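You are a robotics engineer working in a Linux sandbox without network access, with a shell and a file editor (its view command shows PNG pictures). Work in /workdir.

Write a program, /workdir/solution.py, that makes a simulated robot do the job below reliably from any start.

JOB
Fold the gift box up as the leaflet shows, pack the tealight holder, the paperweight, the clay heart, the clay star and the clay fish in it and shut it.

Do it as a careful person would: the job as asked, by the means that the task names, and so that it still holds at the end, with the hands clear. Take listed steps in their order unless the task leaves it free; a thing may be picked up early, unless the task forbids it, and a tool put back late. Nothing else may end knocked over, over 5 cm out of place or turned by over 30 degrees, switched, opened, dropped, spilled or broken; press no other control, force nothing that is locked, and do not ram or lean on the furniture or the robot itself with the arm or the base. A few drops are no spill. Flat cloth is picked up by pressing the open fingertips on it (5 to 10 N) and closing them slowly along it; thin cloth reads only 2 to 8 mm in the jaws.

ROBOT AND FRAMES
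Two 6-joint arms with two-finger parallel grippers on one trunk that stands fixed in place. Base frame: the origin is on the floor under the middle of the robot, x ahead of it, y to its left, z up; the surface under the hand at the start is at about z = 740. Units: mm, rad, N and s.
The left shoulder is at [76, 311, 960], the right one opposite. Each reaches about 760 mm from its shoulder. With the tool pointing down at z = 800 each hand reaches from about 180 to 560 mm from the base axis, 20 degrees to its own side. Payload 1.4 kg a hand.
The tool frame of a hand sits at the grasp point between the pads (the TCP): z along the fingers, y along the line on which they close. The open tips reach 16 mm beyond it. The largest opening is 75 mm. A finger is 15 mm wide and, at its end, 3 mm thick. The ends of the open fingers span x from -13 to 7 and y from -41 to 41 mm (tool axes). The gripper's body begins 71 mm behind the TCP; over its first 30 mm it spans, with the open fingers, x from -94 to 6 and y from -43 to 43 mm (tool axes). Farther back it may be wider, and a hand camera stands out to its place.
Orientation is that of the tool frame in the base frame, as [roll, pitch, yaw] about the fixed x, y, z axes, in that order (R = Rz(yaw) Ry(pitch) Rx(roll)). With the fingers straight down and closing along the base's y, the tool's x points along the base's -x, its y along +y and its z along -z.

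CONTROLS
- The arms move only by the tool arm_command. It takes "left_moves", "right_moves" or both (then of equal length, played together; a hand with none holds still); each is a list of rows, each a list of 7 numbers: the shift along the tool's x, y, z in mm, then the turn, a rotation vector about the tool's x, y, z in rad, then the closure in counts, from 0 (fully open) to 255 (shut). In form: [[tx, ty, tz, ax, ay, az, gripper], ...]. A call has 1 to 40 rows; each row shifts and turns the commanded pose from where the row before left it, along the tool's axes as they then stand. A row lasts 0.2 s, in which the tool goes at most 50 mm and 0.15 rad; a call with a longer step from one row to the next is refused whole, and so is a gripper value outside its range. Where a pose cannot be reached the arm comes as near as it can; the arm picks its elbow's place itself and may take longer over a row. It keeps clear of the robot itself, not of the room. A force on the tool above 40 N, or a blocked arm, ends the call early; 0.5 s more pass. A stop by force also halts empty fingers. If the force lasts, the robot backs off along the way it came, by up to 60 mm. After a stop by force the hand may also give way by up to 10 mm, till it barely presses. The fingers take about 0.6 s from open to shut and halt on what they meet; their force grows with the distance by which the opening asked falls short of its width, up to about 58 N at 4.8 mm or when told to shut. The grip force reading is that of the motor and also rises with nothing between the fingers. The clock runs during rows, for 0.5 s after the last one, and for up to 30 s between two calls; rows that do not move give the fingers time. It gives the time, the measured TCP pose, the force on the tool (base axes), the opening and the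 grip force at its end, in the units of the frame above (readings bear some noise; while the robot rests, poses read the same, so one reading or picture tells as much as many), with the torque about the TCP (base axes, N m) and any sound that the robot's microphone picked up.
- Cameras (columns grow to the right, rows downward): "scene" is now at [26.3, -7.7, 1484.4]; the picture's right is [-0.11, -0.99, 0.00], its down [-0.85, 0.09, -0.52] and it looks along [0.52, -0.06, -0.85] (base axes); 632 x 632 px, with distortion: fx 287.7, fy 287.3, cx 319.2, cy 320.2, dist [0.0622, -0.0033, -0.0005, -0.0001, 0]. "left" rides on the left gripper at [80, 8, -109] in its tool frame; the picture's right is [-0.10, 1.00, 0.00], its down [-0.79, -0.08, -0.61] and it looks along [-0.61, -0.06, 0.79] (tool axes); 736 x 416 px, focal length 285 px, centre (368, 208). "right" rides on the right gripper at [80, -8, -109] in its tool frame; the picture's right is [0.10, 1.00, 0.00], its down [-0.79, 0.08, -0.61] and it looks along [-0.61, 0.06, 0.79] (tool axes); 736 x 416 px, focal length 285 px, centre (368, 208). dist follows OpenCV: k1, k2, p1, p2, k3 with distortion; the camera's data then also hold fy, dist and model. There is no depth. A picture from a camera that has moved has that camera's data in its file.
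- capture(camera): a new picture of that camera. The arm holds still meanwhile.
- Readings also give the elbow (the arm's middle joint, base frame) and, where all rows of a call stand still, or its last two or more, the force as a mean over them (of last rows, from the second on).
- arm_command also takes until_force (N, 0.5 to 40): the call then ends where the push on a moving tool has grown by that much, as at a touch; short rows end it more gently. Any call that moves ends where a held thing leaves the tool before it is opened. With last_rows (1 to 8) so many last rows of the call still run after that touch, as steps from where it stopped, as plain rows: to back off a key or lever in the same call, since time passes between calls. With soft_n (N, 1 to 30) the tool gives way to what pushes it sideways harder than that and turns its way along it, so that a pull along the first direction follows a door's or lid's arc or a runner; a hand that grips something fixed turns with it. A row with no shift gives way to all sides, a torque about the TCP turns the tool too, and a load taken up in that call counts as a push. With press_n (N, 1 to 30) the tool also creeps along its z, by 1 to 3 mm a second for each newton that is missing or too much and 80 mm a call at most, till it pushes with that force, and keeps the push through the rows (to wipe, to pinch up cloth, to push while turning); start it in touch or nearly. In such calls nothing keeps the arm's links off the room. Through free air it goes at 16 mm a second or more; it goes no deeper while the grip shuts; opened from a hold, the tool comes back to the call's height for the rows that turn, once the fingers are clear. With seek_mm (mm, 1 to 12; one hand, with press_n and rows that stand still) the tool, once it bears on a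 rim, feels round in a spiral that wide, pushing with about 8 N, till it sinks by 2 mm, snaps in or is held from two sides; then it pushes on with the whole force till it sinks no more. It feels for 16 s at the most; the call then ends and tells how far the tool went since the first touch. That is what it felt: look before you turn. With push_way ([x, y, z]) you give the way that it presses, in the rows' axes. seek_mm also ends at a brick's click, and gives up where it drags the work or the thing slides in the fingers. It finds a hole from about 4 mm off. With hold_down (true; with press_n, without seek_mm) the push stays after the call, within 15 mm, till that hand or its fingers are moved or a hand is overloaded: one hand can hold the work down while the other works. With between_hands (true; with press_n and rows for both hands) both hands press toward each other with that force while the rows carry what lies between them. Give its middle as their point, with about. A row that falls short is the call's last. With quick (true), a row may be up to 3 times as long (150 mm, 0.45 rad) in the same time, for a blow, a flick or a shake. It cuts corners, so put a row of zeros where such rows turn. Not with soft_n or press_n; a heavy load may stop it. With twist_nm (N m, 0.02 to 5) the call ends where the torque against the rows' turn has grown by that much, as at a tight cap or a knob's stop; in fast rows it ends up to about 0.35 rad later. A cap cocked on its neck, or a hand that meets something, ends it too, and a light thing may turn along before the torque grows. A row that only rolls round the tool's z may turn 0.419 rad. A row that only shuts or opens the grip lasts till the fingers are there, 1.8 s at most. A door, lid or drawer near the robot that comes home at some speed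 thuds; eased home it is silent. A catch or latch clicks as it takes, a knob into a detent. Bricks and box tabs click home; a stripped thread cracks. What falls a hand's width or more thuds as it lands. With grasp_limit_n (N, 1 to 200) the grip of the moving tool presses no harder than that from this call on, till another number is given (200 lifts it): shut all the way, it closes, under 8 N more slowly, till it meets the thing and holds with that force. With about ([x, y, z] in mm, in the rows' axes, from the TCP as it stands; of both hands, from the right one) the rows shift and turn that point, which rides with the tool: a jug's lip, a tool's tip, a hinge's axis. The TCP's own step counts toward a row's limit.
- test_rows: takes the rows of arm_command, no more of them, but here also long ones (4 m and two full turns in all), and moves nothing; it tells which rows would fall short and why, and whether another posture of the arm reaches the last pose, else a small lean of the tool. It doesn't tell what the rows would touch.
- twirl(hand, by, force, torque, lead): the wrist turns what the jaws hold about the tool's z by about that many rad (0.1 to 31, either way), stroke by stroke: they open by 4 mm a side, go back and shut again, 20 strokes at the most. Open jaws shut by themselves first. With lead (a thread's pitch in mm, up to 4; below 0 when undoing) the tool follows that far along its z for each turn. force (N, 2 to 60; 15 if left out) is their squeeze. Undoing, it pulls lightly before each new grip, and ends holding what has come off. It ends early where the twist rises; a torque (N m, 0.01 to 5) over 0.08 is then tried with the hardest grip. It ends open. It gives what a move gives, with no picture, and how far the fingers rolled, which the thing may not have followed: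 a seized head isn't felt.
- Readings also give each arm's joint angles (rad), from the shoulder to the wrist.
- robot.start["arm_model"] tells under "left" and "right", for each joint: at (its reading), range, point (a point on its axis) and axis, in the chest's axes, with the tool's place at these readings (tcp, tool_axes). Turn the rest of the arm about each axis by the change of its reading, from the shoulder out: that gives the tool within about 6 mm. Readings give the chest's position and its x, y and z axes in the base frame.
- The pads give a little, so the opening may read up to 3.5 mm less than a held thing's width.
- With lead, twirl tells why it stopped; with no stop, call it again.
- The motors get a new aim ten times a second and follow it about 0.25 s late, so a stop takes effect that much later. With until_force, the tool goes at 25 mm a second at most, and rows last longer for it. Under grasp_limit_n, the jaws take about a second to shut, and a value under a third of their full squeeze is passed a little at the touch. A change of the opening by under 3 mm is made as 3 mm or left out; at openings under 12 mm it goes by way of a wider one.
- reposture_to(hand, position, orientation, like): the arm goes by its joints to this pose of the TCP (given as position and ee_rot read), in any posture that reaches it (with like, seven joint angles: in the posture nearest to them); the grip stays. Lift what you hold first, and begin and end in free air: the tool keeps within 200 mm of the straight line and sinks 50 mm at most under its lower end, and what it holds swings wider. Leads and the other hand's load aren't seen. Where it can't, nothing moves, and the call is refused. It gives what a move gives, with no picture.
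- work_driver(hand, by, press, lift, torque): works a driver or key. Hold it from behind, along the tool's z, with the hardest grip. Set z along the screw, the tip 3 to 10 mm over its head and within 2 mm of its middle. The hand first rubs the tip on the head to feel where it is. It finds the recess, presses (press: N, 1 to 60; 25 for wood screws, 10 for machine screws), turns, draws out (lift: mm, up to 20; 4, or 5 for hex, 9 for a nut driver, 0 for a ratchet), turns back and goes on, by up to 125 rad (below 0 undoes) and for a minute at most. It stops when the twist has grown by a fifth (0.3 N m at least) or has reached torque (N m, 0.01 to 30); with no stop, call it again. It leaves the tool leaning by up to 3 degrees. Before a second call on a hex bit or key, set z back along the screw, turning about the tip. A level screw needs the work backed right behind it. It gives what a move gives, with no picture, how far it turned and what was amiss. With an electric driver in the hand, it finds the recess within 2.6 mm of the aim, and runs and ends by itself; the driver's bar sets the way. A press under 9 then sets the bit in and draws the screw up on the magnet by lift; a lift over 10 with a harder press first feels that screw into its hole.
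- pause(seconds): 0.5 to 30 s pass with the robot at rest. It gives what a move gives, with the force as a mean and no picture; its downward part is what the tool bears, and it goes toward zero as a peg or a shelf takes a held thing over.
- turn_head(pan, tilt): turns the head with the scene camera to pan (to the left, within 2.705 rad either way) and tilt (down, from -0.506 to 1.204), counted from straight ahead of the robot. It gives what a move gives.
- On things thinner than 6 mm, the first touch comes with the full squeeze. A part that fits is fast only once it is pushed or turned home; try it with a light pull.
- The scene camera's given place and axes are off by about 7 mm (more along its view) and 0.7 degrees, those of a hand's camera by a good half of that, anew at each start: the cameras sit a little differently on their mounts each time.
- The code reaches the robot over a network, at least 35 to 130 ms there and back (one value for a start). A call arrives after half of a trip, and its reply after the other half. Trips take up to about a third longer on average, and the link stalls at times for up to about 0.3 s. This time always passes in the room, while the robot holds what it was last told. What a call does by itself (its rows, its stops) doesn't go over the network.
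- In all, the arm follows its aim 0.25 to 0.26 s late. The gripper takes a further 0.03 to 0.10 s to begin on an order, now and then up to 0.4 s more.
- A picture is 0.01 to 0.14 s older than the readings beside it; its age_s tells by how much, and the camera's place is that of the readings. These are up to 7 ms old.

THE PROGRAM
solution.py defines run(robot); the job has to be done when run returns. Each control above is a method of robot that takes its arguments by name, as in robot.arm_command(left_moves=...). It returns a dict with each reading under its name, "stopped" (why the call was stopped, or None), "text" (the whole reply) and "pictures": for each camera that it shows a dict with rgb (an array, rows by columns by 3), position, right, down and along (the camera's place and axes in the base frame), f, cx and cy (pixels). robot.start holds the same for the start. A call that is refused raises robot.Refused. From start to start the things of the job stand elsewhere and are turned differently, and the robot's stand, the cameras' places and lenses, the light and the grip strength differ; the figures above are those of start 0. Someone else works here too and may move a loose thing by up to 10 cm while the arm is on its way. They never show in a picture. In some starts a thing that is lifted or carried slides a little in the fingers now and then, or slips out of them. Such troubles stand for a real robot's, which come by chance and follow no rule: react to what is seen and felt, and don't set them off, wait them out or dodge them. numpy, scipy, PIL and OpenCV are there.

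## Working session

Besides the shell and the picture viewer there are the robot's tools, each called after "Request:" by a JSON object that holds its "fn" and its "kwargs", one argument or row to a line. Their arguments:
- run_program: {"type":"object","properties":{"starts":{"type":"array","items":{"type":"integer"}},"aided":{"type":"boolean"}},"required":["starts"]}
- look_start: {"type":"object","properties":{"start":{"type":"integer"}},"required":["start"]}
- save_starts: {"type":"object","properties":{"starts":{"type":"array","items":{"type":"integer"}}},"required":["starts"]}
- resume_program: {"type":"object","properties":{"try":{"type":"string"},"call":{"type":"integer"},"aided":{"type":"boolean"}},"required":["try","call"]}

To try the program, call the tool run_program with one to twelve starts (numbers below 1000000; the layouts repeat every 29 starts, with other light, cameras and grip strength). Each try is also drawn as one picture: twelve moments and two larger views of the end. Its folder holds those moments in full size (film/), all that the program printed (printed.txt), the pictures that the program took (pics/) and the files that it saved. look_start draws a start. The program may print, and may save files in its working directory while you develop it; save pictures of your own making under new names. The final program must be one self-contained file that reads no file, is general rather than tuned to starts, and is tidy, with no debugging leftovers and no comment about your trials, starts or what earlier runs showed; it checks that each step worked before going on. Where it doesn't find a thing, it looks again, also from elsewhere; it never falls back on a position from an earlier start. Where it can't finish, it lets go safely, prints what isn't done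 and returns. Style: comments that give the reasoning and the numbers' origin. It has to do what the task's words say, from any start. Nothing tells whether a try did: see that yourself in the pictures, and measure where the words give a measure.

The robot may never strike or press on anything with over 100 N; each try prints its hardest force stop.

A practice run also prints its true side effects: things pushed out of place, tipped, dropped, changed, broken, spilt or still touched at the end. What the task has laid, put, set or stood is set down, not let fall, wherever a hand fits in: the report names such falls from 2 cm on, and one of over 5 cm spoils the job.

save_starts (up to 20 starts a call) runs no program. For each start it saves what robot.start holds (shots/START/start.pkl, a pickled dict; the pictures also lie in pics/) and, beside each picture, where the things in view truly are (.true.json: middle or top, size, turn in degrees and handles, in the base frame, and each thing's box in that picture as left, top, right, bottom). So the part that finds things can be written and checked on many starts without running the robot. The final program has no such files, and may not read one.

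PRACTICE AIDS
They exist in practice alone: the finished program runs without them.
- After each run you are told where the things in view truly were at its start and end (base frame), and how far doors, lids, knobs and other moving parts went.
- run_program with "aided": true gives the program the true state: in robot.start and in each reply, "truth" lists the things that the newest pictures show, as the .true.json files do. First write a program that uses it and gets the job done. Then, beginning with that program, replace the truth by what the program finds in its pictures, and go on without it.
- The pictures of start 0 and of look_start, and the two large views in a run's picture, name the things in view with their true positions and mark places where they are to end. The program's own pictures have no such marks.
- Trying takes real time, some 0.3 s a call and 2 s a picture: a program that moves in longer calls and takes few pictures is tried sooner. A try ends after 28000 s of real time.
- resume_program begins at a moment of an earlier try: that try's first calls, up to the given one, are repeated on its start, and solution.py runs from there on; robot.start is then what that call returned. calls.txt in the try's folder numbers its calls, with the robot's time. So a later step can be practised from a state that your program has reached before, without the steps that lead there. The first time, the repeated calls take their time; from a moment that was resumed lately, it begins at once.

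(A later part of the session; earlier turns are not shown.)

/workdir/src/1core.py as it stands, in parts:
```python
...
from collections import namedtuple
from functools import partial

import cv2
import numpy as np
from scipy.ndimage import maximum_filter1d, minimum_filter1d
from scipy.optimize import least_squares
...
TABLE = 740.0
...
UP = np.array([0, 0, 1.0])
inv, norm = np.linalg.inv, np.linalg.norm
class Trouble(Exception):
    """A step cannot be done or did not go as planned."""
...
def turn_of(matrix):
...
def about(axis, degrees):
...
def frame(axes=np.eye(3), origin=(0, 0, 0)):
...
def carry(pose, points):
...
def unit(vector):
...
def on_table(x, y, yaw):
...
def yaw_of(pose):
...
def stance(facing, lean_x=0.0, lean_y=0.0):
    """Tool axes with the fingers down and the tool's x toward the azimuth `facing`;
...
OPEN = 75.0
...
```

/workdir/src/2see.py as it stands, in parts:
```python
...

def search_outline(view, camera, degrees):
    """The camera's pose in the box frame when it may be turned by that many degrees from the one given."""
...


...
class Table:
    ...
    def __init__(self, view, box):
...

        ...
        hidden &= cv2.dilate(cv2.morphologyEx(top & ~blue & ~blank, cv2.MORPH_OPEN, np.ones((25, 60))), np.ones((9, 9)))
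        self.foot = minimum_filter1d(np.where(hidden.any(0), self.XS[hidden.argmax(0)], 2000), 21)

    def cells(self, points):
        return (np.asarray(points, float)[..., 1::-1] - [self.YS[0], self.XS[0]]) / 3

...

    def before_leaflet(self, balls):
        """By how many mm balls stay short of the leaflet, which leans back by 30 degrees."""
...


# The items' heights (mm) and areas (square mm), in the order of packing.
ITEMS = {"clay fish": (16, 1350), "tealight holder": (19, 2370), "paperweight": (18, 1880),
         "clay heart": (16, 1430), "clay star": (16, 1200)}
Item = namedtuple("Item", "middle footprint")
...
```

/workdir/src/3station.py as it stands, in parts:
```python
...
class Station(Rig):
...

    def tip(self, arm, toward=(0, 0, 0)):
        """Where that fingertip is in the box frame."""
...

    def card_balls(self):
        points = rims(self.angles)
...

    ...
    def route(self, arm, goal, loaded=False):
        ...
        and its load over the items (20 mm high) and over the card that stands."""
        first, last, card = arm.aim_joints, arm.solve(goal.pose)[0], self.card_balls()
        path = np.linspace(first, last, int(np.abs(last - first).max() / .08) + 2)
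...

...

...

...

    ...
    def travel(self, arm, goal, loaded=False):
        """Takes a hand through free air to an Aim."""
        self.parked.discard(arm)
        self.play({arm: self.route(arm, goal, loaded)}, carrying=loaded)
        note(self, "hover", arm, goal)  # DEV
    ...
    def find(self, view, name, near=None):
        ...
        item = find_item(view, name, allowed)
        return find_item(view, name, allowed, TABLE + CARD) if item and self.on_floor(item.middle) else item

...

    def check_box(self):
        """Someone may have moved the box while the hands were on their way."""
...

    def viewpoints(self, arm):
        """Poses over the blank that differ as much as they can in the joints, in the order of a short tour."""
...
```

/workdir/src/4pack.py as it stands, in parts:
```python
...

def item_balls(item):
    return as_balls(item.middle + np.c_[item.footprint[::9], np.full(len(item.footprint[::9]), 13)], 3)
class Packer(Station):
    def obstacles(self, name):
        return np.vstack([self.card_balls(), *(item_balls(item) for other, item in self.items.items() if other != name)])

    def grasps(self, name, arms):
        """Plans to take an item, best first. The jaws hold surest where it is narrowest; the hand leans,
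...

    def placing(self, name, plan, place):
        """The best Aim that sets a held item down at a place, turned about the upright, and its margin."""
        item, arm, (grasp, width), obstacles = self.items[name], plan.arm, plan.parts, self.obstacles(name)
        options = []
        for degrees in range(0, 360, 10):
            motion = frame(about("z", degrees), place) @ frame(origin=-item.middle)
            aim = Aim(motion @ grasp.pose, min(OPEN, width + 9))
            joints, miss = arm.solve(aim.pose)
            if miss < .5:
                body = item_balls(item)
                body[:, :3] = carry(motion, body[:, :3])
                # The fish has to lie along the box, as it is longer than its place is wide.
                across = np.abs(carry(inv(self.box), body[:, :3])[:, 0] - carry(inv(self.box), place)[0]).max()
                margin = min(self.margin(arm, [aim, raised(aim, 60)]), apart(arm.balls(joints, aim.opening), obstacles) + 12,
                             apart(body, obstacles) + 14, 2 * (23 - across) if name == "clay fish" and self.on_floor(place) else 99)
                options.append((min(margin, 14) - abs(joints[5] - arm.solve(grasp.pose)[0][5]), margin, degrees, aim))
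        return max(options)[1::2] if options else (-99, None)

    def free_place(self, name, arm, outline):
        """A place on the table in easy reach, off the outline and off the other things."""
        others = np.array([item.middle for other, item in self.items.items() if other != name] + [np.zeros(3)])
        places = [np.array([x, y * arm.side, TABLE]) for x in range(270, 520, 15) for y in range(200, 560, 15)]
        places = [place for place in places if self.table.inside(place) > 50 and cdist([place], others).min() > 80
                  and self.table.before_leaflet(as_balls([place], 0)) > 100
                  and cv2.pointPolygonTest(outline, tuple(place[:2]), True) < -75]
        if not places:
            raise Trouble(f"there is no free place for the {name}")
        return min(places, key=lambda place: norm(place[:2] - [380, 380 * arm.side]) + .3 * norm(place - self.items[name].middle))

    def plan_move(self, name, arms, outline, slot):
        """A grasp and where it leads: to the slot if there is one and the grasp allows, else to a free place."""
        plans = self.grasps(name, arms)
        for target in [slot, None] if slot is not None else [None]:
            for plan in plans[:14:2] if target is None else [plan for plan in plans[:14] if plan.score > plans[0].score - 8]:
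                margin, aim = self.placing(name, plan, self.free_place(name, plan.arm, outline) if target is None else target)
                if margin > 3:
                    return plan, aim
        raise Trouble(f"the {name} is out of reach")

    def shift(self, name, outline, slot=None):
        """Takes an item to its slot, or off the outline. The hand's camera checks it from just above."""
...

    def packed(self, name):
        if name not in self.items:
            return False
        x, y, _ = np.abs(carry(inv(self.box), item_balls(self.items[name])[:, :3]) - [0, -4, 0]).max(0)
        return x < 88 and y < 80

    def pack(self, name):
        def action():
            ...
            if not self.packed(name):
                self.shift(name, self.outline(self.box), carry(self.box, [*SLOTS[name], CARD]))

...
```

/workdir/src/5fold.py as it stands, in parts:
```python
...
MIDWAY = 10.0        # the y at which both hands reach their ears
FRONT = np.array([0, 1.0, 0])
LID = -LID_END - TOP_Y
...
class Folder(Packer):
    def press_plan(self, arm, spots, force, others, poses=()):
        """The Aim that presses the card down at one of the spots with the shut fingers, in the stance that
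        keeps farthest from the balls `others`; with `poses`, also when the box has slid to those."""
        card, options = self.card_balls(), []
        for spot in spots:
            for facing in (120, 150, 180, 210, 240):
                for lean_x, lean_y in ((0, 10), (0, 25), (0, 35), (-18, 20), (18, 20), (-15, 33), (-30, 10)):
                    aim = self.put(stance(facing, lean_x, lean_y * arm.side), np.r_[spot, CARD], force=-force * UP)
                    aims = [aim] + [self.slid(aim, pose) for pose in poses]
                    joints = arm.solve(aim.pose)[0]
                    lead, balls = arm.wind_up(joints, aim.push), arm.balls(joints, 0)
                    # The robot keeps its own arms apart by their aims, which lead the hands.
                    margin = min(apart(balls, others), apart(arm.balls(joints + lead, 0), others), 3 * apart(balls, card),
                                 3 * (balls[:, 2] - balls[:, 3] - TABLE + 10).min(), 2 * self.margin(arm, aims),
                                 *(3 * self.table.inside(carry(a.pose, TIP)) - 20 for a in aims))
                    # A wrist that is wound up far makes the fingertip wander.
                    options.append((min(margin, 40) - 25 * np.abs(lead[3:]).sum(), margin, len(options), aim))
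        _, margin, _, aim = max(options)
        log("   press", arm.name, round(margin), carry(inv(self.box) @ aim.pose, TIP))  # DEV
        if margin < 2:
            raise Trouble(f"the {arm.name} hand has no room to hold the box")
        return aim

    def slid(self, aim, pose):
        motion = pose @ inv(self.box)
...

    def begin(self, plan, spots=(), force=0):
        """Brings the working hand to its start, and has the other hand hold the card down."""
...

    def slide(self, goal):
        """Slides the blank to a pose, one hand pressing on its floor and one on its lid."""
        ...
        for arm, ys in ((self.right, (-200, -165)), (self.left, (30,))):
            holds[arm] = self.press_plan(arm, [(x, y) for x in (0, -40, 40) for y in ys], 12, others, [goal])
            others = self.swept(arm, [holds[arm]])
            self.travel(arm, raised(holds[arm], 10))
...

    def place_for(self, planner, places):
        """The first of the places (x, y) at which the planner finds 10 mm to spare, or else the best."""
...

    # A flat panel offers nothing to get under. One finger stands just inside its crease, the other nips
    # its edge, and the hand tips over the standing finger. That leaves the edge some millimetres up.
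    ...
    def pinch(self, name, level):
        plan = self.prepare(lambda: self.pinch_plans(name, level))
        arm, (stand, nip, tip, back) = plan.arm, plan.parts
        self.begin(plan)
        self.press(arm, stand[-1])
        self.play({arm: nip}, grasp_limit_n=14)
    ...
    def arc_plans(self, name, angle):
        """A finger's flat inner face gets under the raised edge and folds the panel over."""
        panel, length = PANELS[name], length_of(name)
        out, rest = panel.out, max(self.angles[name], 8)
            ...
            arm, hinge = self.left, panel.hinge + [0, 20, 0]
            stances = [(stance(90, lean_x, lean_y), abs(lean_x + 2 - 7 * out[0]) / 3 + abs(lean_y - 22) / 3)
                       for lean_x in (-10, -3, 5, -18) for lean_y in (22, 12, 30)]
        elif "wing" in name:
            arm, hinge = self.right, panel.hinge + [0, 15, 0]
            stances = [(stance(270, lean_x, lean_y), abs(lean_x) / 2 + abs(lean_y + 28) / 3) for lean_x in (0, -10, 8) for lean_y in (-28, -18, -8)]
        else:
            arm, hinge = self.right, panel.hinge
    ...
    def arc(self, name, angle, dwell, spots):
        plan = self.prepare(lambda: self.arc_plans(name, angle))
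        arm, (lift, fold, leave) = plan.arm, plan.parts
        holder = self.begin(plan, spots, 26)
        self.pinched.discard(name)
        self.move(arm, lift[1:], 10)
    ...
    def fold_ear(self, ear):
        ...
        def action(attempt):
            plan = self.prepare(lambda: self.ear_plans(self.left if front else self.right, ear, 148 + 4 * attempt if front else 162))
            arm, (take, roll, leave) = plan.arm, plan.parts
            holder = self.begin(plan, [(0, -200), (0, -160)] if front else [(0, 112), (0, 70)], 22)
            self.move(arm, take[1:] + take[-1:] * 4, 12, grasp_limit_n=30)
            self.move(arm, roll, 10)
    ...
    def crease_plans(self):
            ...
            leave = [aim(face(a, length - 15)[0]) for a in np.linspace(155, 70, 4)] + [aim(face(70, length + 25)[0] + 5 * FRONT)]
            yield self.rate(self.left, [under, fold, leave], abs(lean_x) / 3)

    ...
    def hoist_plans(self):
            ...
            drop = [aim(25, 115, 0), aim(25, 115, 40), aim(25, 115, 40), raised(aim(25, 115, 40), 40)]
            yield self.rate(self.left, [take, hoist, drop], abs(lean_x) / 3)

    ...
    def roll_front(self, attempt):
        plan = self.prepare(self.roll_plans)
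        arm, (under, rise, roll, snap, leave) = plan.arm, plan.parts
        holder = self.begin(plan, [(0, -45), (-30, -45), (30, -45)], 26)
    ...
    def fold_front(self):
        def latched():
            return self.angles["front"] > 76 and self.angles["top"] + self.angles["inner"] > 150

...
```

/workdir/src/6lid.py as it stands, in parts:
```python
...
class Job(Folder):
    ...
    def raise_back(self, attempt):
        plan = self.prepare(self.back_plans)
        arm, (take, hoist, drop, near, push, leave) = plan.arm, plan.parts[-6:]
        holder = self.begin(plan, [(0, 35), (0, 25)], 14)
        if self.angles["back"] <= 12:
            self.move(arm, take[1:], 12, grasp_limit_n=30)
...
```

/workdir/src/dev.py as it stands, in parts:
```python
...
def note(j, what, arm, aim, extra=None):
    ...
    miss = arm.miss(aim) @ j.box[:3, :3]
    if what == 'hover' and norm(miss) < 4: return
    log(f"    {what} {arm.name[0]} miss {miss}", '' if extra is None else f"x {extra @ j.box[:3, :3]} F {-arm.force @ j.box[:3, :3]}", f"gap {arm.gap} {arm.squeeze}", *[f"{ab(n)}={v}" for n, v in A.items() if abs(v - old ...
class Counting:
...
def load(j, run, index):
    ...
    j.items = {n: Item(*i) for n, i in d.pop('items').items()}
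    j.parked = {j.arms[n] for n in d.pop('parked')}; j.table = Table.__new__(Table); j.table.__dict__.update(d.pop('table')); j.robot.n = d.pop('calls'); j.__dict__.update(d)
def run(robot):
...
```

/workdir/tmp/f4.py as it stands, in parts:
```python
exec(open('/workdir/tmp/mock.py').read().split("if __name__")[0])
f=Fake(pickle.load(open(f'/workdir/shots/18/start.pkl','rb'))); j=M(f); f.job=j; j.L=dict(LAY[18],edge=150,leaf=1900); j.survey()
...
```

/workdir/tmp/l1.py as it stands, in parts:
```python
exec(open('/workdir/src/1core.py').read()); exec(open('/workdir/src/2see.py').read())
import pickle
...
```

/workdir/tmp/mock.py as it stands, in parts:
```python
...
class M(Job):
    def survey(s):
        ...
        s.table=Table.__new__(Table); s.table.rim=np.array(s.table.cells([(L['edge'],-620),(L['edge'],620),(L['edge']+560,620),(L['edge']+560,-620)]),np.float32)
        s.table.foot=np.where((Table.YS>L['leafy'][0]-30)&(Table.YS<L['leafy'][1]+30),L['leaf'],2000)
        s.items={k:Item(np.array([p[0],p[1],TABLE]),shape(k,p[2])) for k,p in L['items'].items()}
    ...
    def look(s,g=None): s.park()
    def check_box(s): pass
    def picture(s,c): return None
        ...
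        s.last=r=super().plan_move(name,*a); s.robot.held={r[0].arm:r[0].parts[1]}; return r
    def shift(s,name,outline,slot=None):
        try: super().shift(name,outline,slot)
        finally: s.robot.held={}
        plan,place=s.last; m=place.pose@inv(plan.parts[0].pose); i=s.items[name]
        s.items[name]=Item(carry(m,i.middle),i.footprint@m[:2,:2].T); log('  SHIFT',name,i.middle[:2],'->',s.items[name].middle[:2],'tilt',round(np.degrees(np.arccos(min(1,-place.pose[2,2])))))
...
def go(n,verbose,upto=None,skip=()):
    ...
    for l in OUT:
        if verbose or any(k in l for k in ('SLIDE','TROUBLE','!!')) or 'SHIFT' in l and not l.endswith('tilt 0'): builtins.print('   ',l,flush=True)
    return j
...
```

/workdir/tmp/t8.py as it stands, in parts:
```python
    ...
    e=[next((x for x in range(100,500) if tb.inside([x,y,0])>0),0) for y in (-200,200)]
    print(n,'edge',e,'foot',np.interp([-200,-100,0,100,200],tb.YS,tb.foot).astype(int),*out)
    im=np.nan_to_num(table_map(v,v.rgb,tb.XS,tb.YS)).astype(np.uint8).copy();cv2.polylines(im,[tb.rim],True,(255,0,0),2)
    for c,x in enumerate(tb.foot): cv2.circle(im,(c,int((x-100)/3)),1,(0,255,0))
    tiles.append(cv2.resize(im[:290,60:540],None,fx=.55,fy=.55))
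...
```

```bash
cd /workdir; python - <<'E'
exec(open('/workdir/tmp/ed.py').read())
# leaflet as a board
span('2see.py','        self.foot = minimum_filter1d','    def cells','''        self.leaflet, self.half_width = on_table(2000, 0, 0), 0
        xs, ys = self.XS[hidden.argmax(0)][hidden.any(0)], self.YS[hidden.any(0)]
        if len(ys) > 50:
            # Its foot is the straight line that most of the hidden part's near border follows.
            lines = [np.polyfit(ys[[i, i + 40]], xs[[i, i + 40]], 1) for i in range(0, len(ys) - 40, 3)]
            foot = max((np.abs(np.polyval(line, ys) - xs) < 5 + 50 * min(0, .3 - abs(line[0])) for line in lines), key=np.sum)
            line, middle = np.polyfit(ys[foot], xs[foot], 1), (ys[foot][0] + ys[foot][-1]) / 2
            self.leaflet = on_table(np.polyval(line, middle), middle, -np.arctan(line[0]))
            # It is an A3 sheet; what is not seen of its width may be on either side.
            self.half_width = max(np.ptp(ys[foot]) / 2, 425 - np.ptp(ys[foot]) / 2)

''')
span('2see.py','    def before_leaflet','\n\n# The items','''    def off_leaflet(self, balls):
        """By how many mm balls stay before or beside the leaflet, which leans back by 30 degrees."""
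        x, y, z = carry(inv(self.leaflet), balls[:, :3]).T
        return (np.maximum(.46 * z - .89 * x, np.abs(y) - self.half_width) - balls[:, 3]).min()
''')
for f in ('3station.py','4pack.py','5fold.py'): sub(f,'before_leaflet','off_leaflet',0)
sub('1core.py','import maximum_filter1d, minimum_filter1d','import maximum_filter1d')
sub('2see.py','(16, 1350)','(16, 1400)')
f='5fold.py'
span(f,'    def press_plan','    def slid(','''    def press_plan(self, arm, spots, force, others, poses=()):
        """A Plan to press the card down at one of the spots with the shut fingers, in the stance that
        keeps farthest from the balls `others`; with `poses`, also when the box has slid to those."""
        things, best = self.obstacles(), Plan(-99, -99, arm, None)
        for spot, facing, (lean_x, lean_y) in product(spots, (180, 150, 210, 120, 240), (
                (0, 10), (0, 25), (0, 35), (-18, 20), (18, 20), (-15, 33), (-30, 10))):
            aim = self.put(stance(facing, lean_x, lean_y * arm.side), np.r_[spot, CARD], force=-force * UP)
            aims = [aim] + [self.slid(aim, pose) for pose in poses]
            joints = arm.solve(aim.pose)[0]
            lead, balls = arm.wind_up(joints, aim.push), arm.balls(joints, 0)
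            # A wrist that is wound up far makes the fingertip wander.
            dislike = 25 * np.abs(lead[3:]).sum()
            # The robot keeps its own arms apart by their aims, which lead the hands.
            margin = min(40, apart(balls, others), apart(arm.balls(joints + lead, 0), others), 3 * apart(balls, things),
                         3 * (balls[:, 2] - balls[:, 3] - TABLE + 10).min(), *(3 * self.table.inside(carry(a.pose, TIP)) - 20 for a in aims))
            if margin - dislike > best.score:
                margin = min(margin, 2 * self.margin(arm, aims))
                best = max(best, Plan(margin, margin - dislike, arm, aim), key=lambda plan: plan.score)
        return best

''')
sub('1core.py','from functools import partial\n','from functools import partial\nfrom itertools import product\n')
span(f,'    def begin(self','    def slide(','')
sub(f,'''            holds[arm] = self.press_plan(arm, [(x, y) for x in (0, -40, 40) for y in ys], 12, others, [goal])
''','''            margin, _, _, holds[arm] = self.press_plan(arm, [(x, y) for x in (0, -40, 40) for y in ys], 12, others, [goal])
            if margin < 2:
                raise Trouble(f"the {arm.name} hand has no room to slide the box")
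''')
span(f,'    def place_for','    # A flat panel offers','''    def choose(self, planner, spots=(), force=0):
        """The planner's best Plan, and the Plan by which the other hand presses on one of the spots meanwhile."""
        plans = [max(planner(), key=lambda plan: plan.score - 100 * (plan.margin < 3))]
        if spots and plans[0].margin >= 3:
            _, _, arm, parts = plans[0]
            plans.append(self.press_plan(self.left if arm is self.right else self.right, spots, force, self.swept(arm, sum(parts, []))))
        return min(plan.margin for plan in plans), plans

    def place_for(self, places, *task):
        """The first of the places (x, y) at which a task has 10 mm to spare, or else the best."""
        here, options = self.box, []
        for x, y in places:
            self.box = on_table(x, y, 0)
            if self.table.inside([x, y]) > 50 and self.table.off_leaflet(as_balls(carry(self.box, rims(self.angles)), 0)) > 3:
                options.append((self.choose(*task)[0], -len(options), self.box))
                if options[-1][0] >= 10:
                    break
        self.box = here
        if not options or max(options)[0] < 3:
            raise Trouble("the hands have no room for the next fold")
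        return max(options)[2]

    def centre(self):
        """Slides the blank square and midway between the arms. It lies as near as its near side allows,
        because its far side is at the end of their reach."""
        goal = self.place_for([(x, MIDWAY) for x in range(365, 500, 7)], lambda: self.pinch_plans("near side", -3.5))
        for _ in range(4):
            if np.abs(carry(inv(goal) @ self.box, OUTLINE) - OUTLINE).max() < 12:
                return
            self.attempt(lambda: self.slide(goal))

    def begin(self, *task):
        """Brings the working hand to the start of a task, and has the other hand hold the card down.
        Where the hands have too little room, the box is first slid to a better place."""
        for _ in range(4):
            self.clear_table()
            margin, (plan, *holds) = self.choose(*task)
            log("  plan", plan.arm.name, round(plan.margin, 1), round(plan.score, 1), plan.parts[0][0].pose[:3, 2], *[(round(h.margin), h.parts and carry(inv(self.box) @ h.parts.pose, TIP)) for h in holds])  # DEV
            if margin >= 3:
                break
            goal = self.place_for([(self.box[0, 3] + way * dx, MIDWAY + dy) for dy in (0, -35, 35)
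                                   for dx in (0, 12, 24, 36, 50, 65, 80) for way in (-1, 1)][1:], *task)
            self.attempt(lambda: self.slide(goal))
        else:
            raise Trouble("the box does not slide to where the hands have room")
        self.play({plan.arm: self.route(plan.arm, plan.parts[0][0]),
                   **{hold.arm: self.route(hold.arm, raised(hold.parts, 10)) for hold in holds}})
        self.check_box()
        for hold in holds:
            self.press(hold.arm, hold.parts)
        return plan.arm, self.left if plan.arm is self.right else self.right, plan.parts

''')
sub('3station.py','        self.parked.discard(arm)\n        self.play({arm: self.route','        self.play({arm: self.route')
sub('3station.py','        first, last, card = arm.aim_joints','        self.parked.discard(arm)\n        first, last, card = arm.aim_joints')
sub(f,'''        plan = self.prepare(lambda: self.pinch_plans(name, level))
        arm, (stand, nip, tip, back) = plan.arm, plan.parts
        self.begin(plan)
''','''        arm, _, (stand, nip, tip, back) = self.begin(lambda: self.pinch_plans(name, level))
''')
sub(f,'''        plan = self.prepare(lambda: self.arc_plans(name, angle))
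        arm, (lift, fold, leave) = plan.arm, plan.parts
        holder = self.begin(plan, spots, 26)
''','''        arm, holder, (lift, fold, leave) = self.begin(lambda: self.arc_plans(name, angle), spots, 26)
''')
span(f,'            plan = self.prepare(lambda: self.ear_plans','            self.move(arm, take[1:] +','''            arm, holder, (take, roll, leave) = self.begin(
                lambda: self.ear_plans(self.left if front else self.right, ear, 148 + 4 * attempt if front else 162),
                [(0, -200), (0, -160)] if front else [(0, 112), (0, 70)], 22)
''')
for n,parts in (('crease','under, fold, leave'),('hoist','take, hoist, drop'),('roll','under, rise, roll, snap, leave')):
    sub(f,f'''        plan = self.prepare(self.{n}_plans)
        arm, ({parts}) = plan.arm, plan.parts
        holder = self.begin(plan, [(0, -45), (-30, -45), (30, -45)], 26)
''',f'''        arm, holder, ({parts}) = self.begin(self.{n}_plans, FLOOR_SPOTS, 26)
''')
sub(f,'FRONT = np.array','FLOOR_SPOTS = [(0, -45), (-30, -45), (30, -45)]\nFRONT = np.array')
span(f,'            stances = [(stance(90, lean_x','        else:\n            arm, hinge = self.right, panel.hinge\n','''            stances = [(stance(90, outward * out[0], lean), abs(outward - 4) / 3 + abs(lean - 22) / 3)
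                       for outward in (4, 0, 10) for lean in (22, 12, 30)]
        elif "wing" in name:
            arm, hinge = self.right, panel.hinge + [0, 15, 0]
            stances = [(stance(270, outward * out[0], lean), abs(outward - 4) / 2 + abs(lean + 28) / 3)
                       for outward in (4, 1) for lean in (-28, -18, -8)]
''')
sub(f,'''folds the panel over."""''','''folds the panel over.
        The finger must not overhang the panel, or it would press the edge down."""''')
sub(f,'self.angles["top"] + self.angles["inner"] > 150','self.angles["top"] + self.angles["inner"] > 135')
sub('6lid.py','''        plan = self.prepare(self.back_plans)
        arm, (take, hoist, drop, near, push, leave) = plan.arm, plan.parts[-6:]
        holder = self.begin(plan, [(0, 35), (0, 25)], 14)
''','''        # The left hand holds the floor down at the three spots that are farthest from the items.
        items = np.vstack([item_balls(item) for item in self.items.values()])
        spots = sorted(product(range(-45, 46, 15), range(-10, 41, 10)),
                       key=lambda spot: -min(22, apart(as_balls([carry(self.box, [*spot, 13])], 0), items)) + norm(np.subtract(spot, (0, 30))) / 20)
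        arm, holder, (*_, take, hoist, drop, near, push, leave) = self.begin(self.back_plans, spots[:3], 14)
''')
f='4pack.py'
span(f,'    def obstacles','    def grasps','''    def obstacles(self, name=None):
        return np.vstack([self.card_balls(), *(item_balls(item) for other, item in self.items.items() if other != name)])

''')
span(f,'    def placing','    def search','''    def placing(self, name, plan, place):
        """The best Aim that sets a held item down at a place, turned about the upright; or None."""
        item, arm, (grasp, width), obstacles = self.items[name], plan.arm, plan.parts, self.obstacles(name)
        roll, options = arm.solve(grasp.pose)[0][5], []
        for degrees in range(0, 360, 10):
            motion = frame(about("z", degrees), place) @ frame(origin=-item.middle)
            aim, body = Aim(motion @ grasp.pose, min(OPEN, width + 9)), item_balls(item)
            body[:, :3] = carry(motion, body[:, :3])
            x, y, _ = carry(inv(self.box), body[:, :3]).T
            # The fish has to lie along the box, as it is longer than its slot is wide.
            if apart(body, obstacles) < -3 or self.on_floor(place) and (not fits(x, y, 3) or name == "clay fish" and np.ptp(x) > 38):
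                continue
            joints, miss = arm.solve(aim.pose)
            margin = miss < .5 and min(self.margin(arm, [aim, raised(aim, 60)]), apart(arm.balls(joints, aim.opening), obstacles) + 10)
            if margin > 3:
                options.append((min(margin, 14) - abs(joints[5] - roll) - (name == "clay fish") * np.ptp(x) / 3, degrees, aim))
        return max(options)[2] if options else None

    def slots(self, name):
        """Places in the box: the item's own and, should that be taken, the free ones next to it."""
        others = self.obstacles(name)
        spots = sorted(product(range(-54, 55, 6), range(-42, 43, 6)), key=lambda spot: norm(np.subtract(spot, SLOTS[name])))
        places = [carry(self.box, [*spot, CARD]) for spot in [SLOTS[name]] + spots]
        reach = 13 if name == "clay fish" else np.sqrt(ITEMS[name][1] / np.pi)
        places = [place for place in places if apart(as_balls([place + 13 * UP], reach), others) > -1]
        return places[:1] + places[4:40:7]

    def free_places(self, name, arm, outline):
        """The best place on the table in easy reach, off the outline and off the other things."""
        others = np.array([item.middle for other, item in self.items.items() if other != name] + [np.zeros(3)])
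        places = [np.array([x, y * arm.side, TABLE]) for x in range(270, 560, 15) for y in range(200, 580, 15)]
        places = [place for place in places if self.table.inside(place) > 50 and cdist([place], others).min() > 80
                  and self.table.off_leaflet(as_balls([place], 0)) > 100
                  and cv2.pointPolygonTest(outline, tuple(place[:2]), True) < -75]
        return sorted(places, key=lambda place: norm(place[:2] - [380, 380 * arm.side]) + .3 * norm(place - self.items[name].middle))[:1]

    def plan_move(self, name, plans, outline, boxed):
        """One of the grasps and where it leads: into the box if that is asked and can be done, else to a free place."""
        good = [plan for plan in plans[:12] if plan.score > plans[0].score - 8]
        options = list(product(self.slots(name), good)) if boxed else []
        for place, plan in options + [(place, plan) for plan in plans[:14:2] for place in self.free_places(name, plan.arm, outline)]:
            aim = self.placing(name, plan, place)
            if aim:
                return plan, aim
        raise Trouble(f"there is no way to move the {name}")

    def rake(self, name):
        """Presses on an item that is too far away to be grasped, and draws it toward the nearer arm.
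        A shut hand on its side can lean farther than an open one, and so reaches farther."""
        item, obstacles, plans = self.items[name], self.obstacles(name), []
        arm = self.left if item.middle[1] > 0 else self.right
        outward = np.degrees(np.arctan2(*(item.middle - arm.points[0])[1::-1]))
        for swing, facing, lean in product((0, -25, 25), (90, 270), (40, 50, 60)):
            axes, back = about("z", outward) @ stance(facing, -lean), -about("z", outward + swing)[:, 0]
            aims = [Aim(frame(axes, item.middle + ITEMS[name][0] * UP + way * back - axes @ TIP), 0) for way in (3, 30, 60, 85)]
            pull = [pushing(aims[0], -5 * UP)] + [pushing(aim, 2 * back - 5 * UP) for aim in aims[1:]]
            plan = self.rate(arm, [[raised(aims[0], 35), aims[0]], pull], lean / 5 + abs(swing) / 10)
            room = apart(as_balls([item.middle + 13 * UP + way * back for way in (40, 60, 85)], 25), obstacles)
            plans.append(plan._replace(score=plan.score + min(0, room, apart(self.swept(arm, aims), obstacles))))
        margin, _, _, (near, pull) = max(plans, key=lambda plan: plan.score)
        log("  rake", name, item.middle, margin, near[0].pose[:3, 2])  # DEV
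        if margin < 3:
            raise Trouble(f"the {name} is out of reach")
        self.travel(arm, near[0])
        self.move(arm, near[1:] + pull, 7)
        note(self, "raked", arm, pull[-1])  # DEV
        self.let_go(arm)

    def shift(self, name, outline, boxed=False):
        """Takes an item into the box, or off the outline. The hand's camera checks it from just above."""
        plans = self.grasps(name, self.arms.values())
        if not plans or plans[0].margin < 8 and norm((self.items[name].middle - plans[0].arm.points[0])[:2]) > 600:
            return self.rake(name)
        plan, place = self.plan_move(name, plans, outline, boxed)
        arm = plan.arm
        for attempt in range(5):
            hover = raised(plan.parts[0], 45)._replace(opening=OPEN)
            self.travel(arm, hover)
            before = self.items[name].middle
            item = self.find(View(self.picture(arm.name), arm.pose @ arm.mount), name, before)
            if item is None:
                raise Trouble(f"the {name} is no longer where it was")
            self.items[name] = item
            plan, place = self.plan_move(name, self.grasps(name, [arm]), outline, boxed)
            log("  item", name, arm.name, item.middle, (item.middle - before), round(len(item.footprint) * 2.25 / ITEMS[name][1], 2), round(plan.parts[1]), round(plan.margin), plan.parts[0].pose[:3, 2], true_item(self, name))  # DEV
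            way = inv(hover.pose) @ raised(plan.parts[0], 45).pose
            if norm(way[:3, 3]) < 15 and norm(turn_of(way)) < .5 or attempt > 1 and norm(item.middle - before) < 4:
                break
        grasp, width = plan.parts
        self.travel(arm, raised(grasp, 45))
        self.move(arm, [raised(grasp, 22), grasp], 9)
        self.play({arm: [grasp._replace(opening=0)] * 5}, grasp_limit_n=GRIP)
        log("  held", arm.gap, arm.squeeze, arm.miss(grasp))  # DEV
        if not width - 14 < arm.gap < width + 8:
            self.move(arm, [grasp] * 4 + [raised(grasp, 45)], 12)
            raise Trouble(f"the jaws did not get the {name}")
        try:
            self.move(arm, raised(grasp, 30)._replace(opening=0), 10, carrying=True)
            for _ in range(3):
                self.bring(arm, place)
                if not (boxed and self.box_moved()):
                    break
                self.travel(arm, Aim(self.rest(arm), 0), loaded=True)
                self.parked.add(arm)
                self.look()
                self.items[name] = item
                place = self.plan_move(name, [plan], self.outline(self.box), boxed)[1]
            self.set_down(arm, place)
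        except Trouble:
            # An item that is still held goes back to where it was, so that it does not fall.
            if arm.opening == 0 and arm.gap > 10:
                self.bring(arm, grasp)
                self.set_down(arm, grasp)
            raise

    def bring(self, arm, place):
        self.travel(arm, raised(place, 62 if self.on_floor(place.pose[:3, 3]) else 30)._replace(opening=0), loaded=True)
        if arm.gap < 10:
            raise Trouble("the item has slipped out of the jaws")

    def set_down(self, arm, place):
        """A light push makes sure that the item stands before the jaws open."""
        down, place = pushing(place._replace(opening=0), -2 * UP), place._replace(opening=min(OPEN, arm.gap + 11))
        self.move(arm, [raised(down, 20), down], 8, carrying=True)
        log("  down", arm.gap, arm.miss(place))  # DEV
        self.move(arm, [place] * 5 + [raised(place, 25), raised(place, 60)], 12)

''')
sub(f,'def item_balls(item):','''def fits(x, y, spare=0):
    """Whether points on the box's floor leave room for the lid's wings and flap, and for the back ears."""
    return np.abs(x).max() < 85 - spare and -78 + spare < y.min() and y.max() < 73 - spare


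def item_balls(item):''')
span(f,'    def packed','    def pack(','''    def packed(self, name):
        return name in self.items and fits(*carry(inv(self.box), item_balls(self.items[name])[:, :3]).T[:2])

''')
sub(f,'self.outline(self.box), carry(self.box, [*SLOTS[name], CARD]))','self.outline(self.box), boxed=True)')
span('3station.py','    def check_box','    def viewpoints','''    def box_moved(self):
        """Someone may have moved the box while the hands were on their way."""
        misfit = Tracker(View(self.picture("scene"), self.scene_camera), self.box).misfit(self.box, self.angles)
        if misfit > .02: log("   misfit", round(misfit, 3))  # DEV
        return misfit > .07

    def check_box(self):
        if self.box_moved():
            raise Trouble("the box is no longer where it was")

''')
span('3station.py','    def tip(self','    def card_balls','')
sub('3station.py','''        return find_item(view, name, allowed, TABLE + CARD) if item and self.on_floor(item.middle) else item''',
'''        x, y, _ = carry(inv(self.box), item.middle) if item else (999, 0, 0)
        return find_item(view, name, allowed, TABLE + CARD) if abs(x) < SIDE_X and LID_END < y < WALL_Y else item''')
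sub('dev.py',"    if what == 'hover' and norm(miss) < 4: return\n","    if what == 'hover' and norm(miss) < 6: return\n")
sub('dev.py',' F {-arm.force @ j.box[:3, :3]}','')
sub('dev.py',"j.table.__dict__.update(d.pop('table'));","j.table.__dict__.update(d.pop('table')); j.table.__dict__.setdefault('leaflet', on_table(600, 143, 0)); j.table.__dict__.setdefault('half_width', 212);")
m='/workdir/tmp/mock.py'; s=open(m).read()
s=s.replace("s.table.foot=np.where((Table.YS>L['leafy'][0]-30)&(Table.YS<L['leafy'][1]+30),L['leaf'],2000)","s.table.leaflet=on_table(L['leaf'],np.mean(L['leafy']),0); s.table.half_width=212")
s=s.replace("    def check_box(s): pass","    def box_moved(s): return False\n    def rake(s,name):\n        super().rake(name); i=s.items[name]; a=s.left if i.middle[1]>0 else s.right; s.items[name]=i._replace(middle=i.middle+70*unit((a.points[0]-i.middle)*[1,1,0])); s.last=None; log('  SLIDE rake',name)")
s=s.replace("def shift(s,name,outline,slot=None):\n        try: super().shift(name,outline,slot)","def shift(s,name,outline,boxed=False):\n        try: super().shift(name,outline,boxed)")
s=s.replace("        plan,place=s.last;","        if not s.last: return\n        plan,place=s.last;")
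s=s.replace("for k in ('SLIDE','TROUBLE','!!'))","for k in ('SLIDE','TROUBLE','!!','near -'))")
open(m,'w').write(s)
s=open('/workdir/tmp/t8.py').read()
s=s.replace('before_leaflet','off_leaflet').replace("'foot',np.interp([-200,-100,0,100,200],tb.YS,tb.foot).astype(int),*out)","'leaf',tb.leaflet[:2,3].round(),round(np.degrees(yaw_of(tb.leaflet))),tb.half_width)").replace("for c,x in enumerate(tb.foot): cv2.circle(im,(c,int((x-100)/3)),1,(0,255,0))","cv2.line(im,*[tuple(tb.cells(carry(tb.leaflet,[0,k*tb.half_width,0])).astype(int)) for k in (-1,1)],(0,255,0),2)")
open('/workdir/tmp/t8.py','w').write(s)
E
export OMP_NUM_THREADS=1; (python tmp/mock.py q 18 14 15 20 > tmp/mock1.txt 2>&1 &) ; python tmp/t8.py | paste - - | cut -c1-150
```

```text
0 edge [283, 277] leaf [708. -16.] 1 288.5	1 edge [239, 243] leaf [625. 282.] 0 350.0
2 edge [182, 183] leaf [577. 192.] 0 294.0	3 edge [230, 225] leaf [649. 111.] 1 257.0
4 no blank	5 edge [177, 181] leaf [569.  16.] -11 243.5
6 edge [221, 223] leaf [609. 364.] 5 336.5	7 edge [226, 224] leaf [639. 126.] 6 216.0
8 edge [236, 236] leaf [653. -27.] 4 218.0	9 edge [272, 272] leaf [ 680. -188.] -2 213.5
10 no blank	11 edge [233, 236] leaf [601. -12.] -3 218.0
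12 edge [185, 178] leaf [567. -74.] 1 249.5	13 edge [235, 230] leaf [630.  22.] -3 226.5
14 edge [332, 332] leaf [752. -74.] 3 216.5	15 edge [280, 278] leaf [679. -86.] 4 213.5
16 edge [279, 274] leaf [662. -30.] 7 242.0	17 edge [228, 225] leaf [613. 476.] 0 339.5
18 edge [227, 230] leaf [605. 142.] -2 243.5	19 edge [296, 296] leaf [ 631. -282.] 0 350.0
20 edge [284, 284] leaf [670. -32.] -2 297.5	21 edge [230, 230] leaf [623.  99.] 7 221.0
22 edge [173, 173] leaf [ 532. -147.] -4 264.0	23 edge [280, 278] leaf [640. -39.] 2 263.0
24 edge [227, 227] leaf [651.  42.] 3 213.0	25 edge [195, 199] leaf [589. -50.] 1 220.5
26 edge [230, 230] leaf [586.  87.] -4 339.0	27 edge [339, 338] leaf [2000.    0.] 0 0
28 edge [236, 236] leaf [616. 201.] 10 231.0	
```

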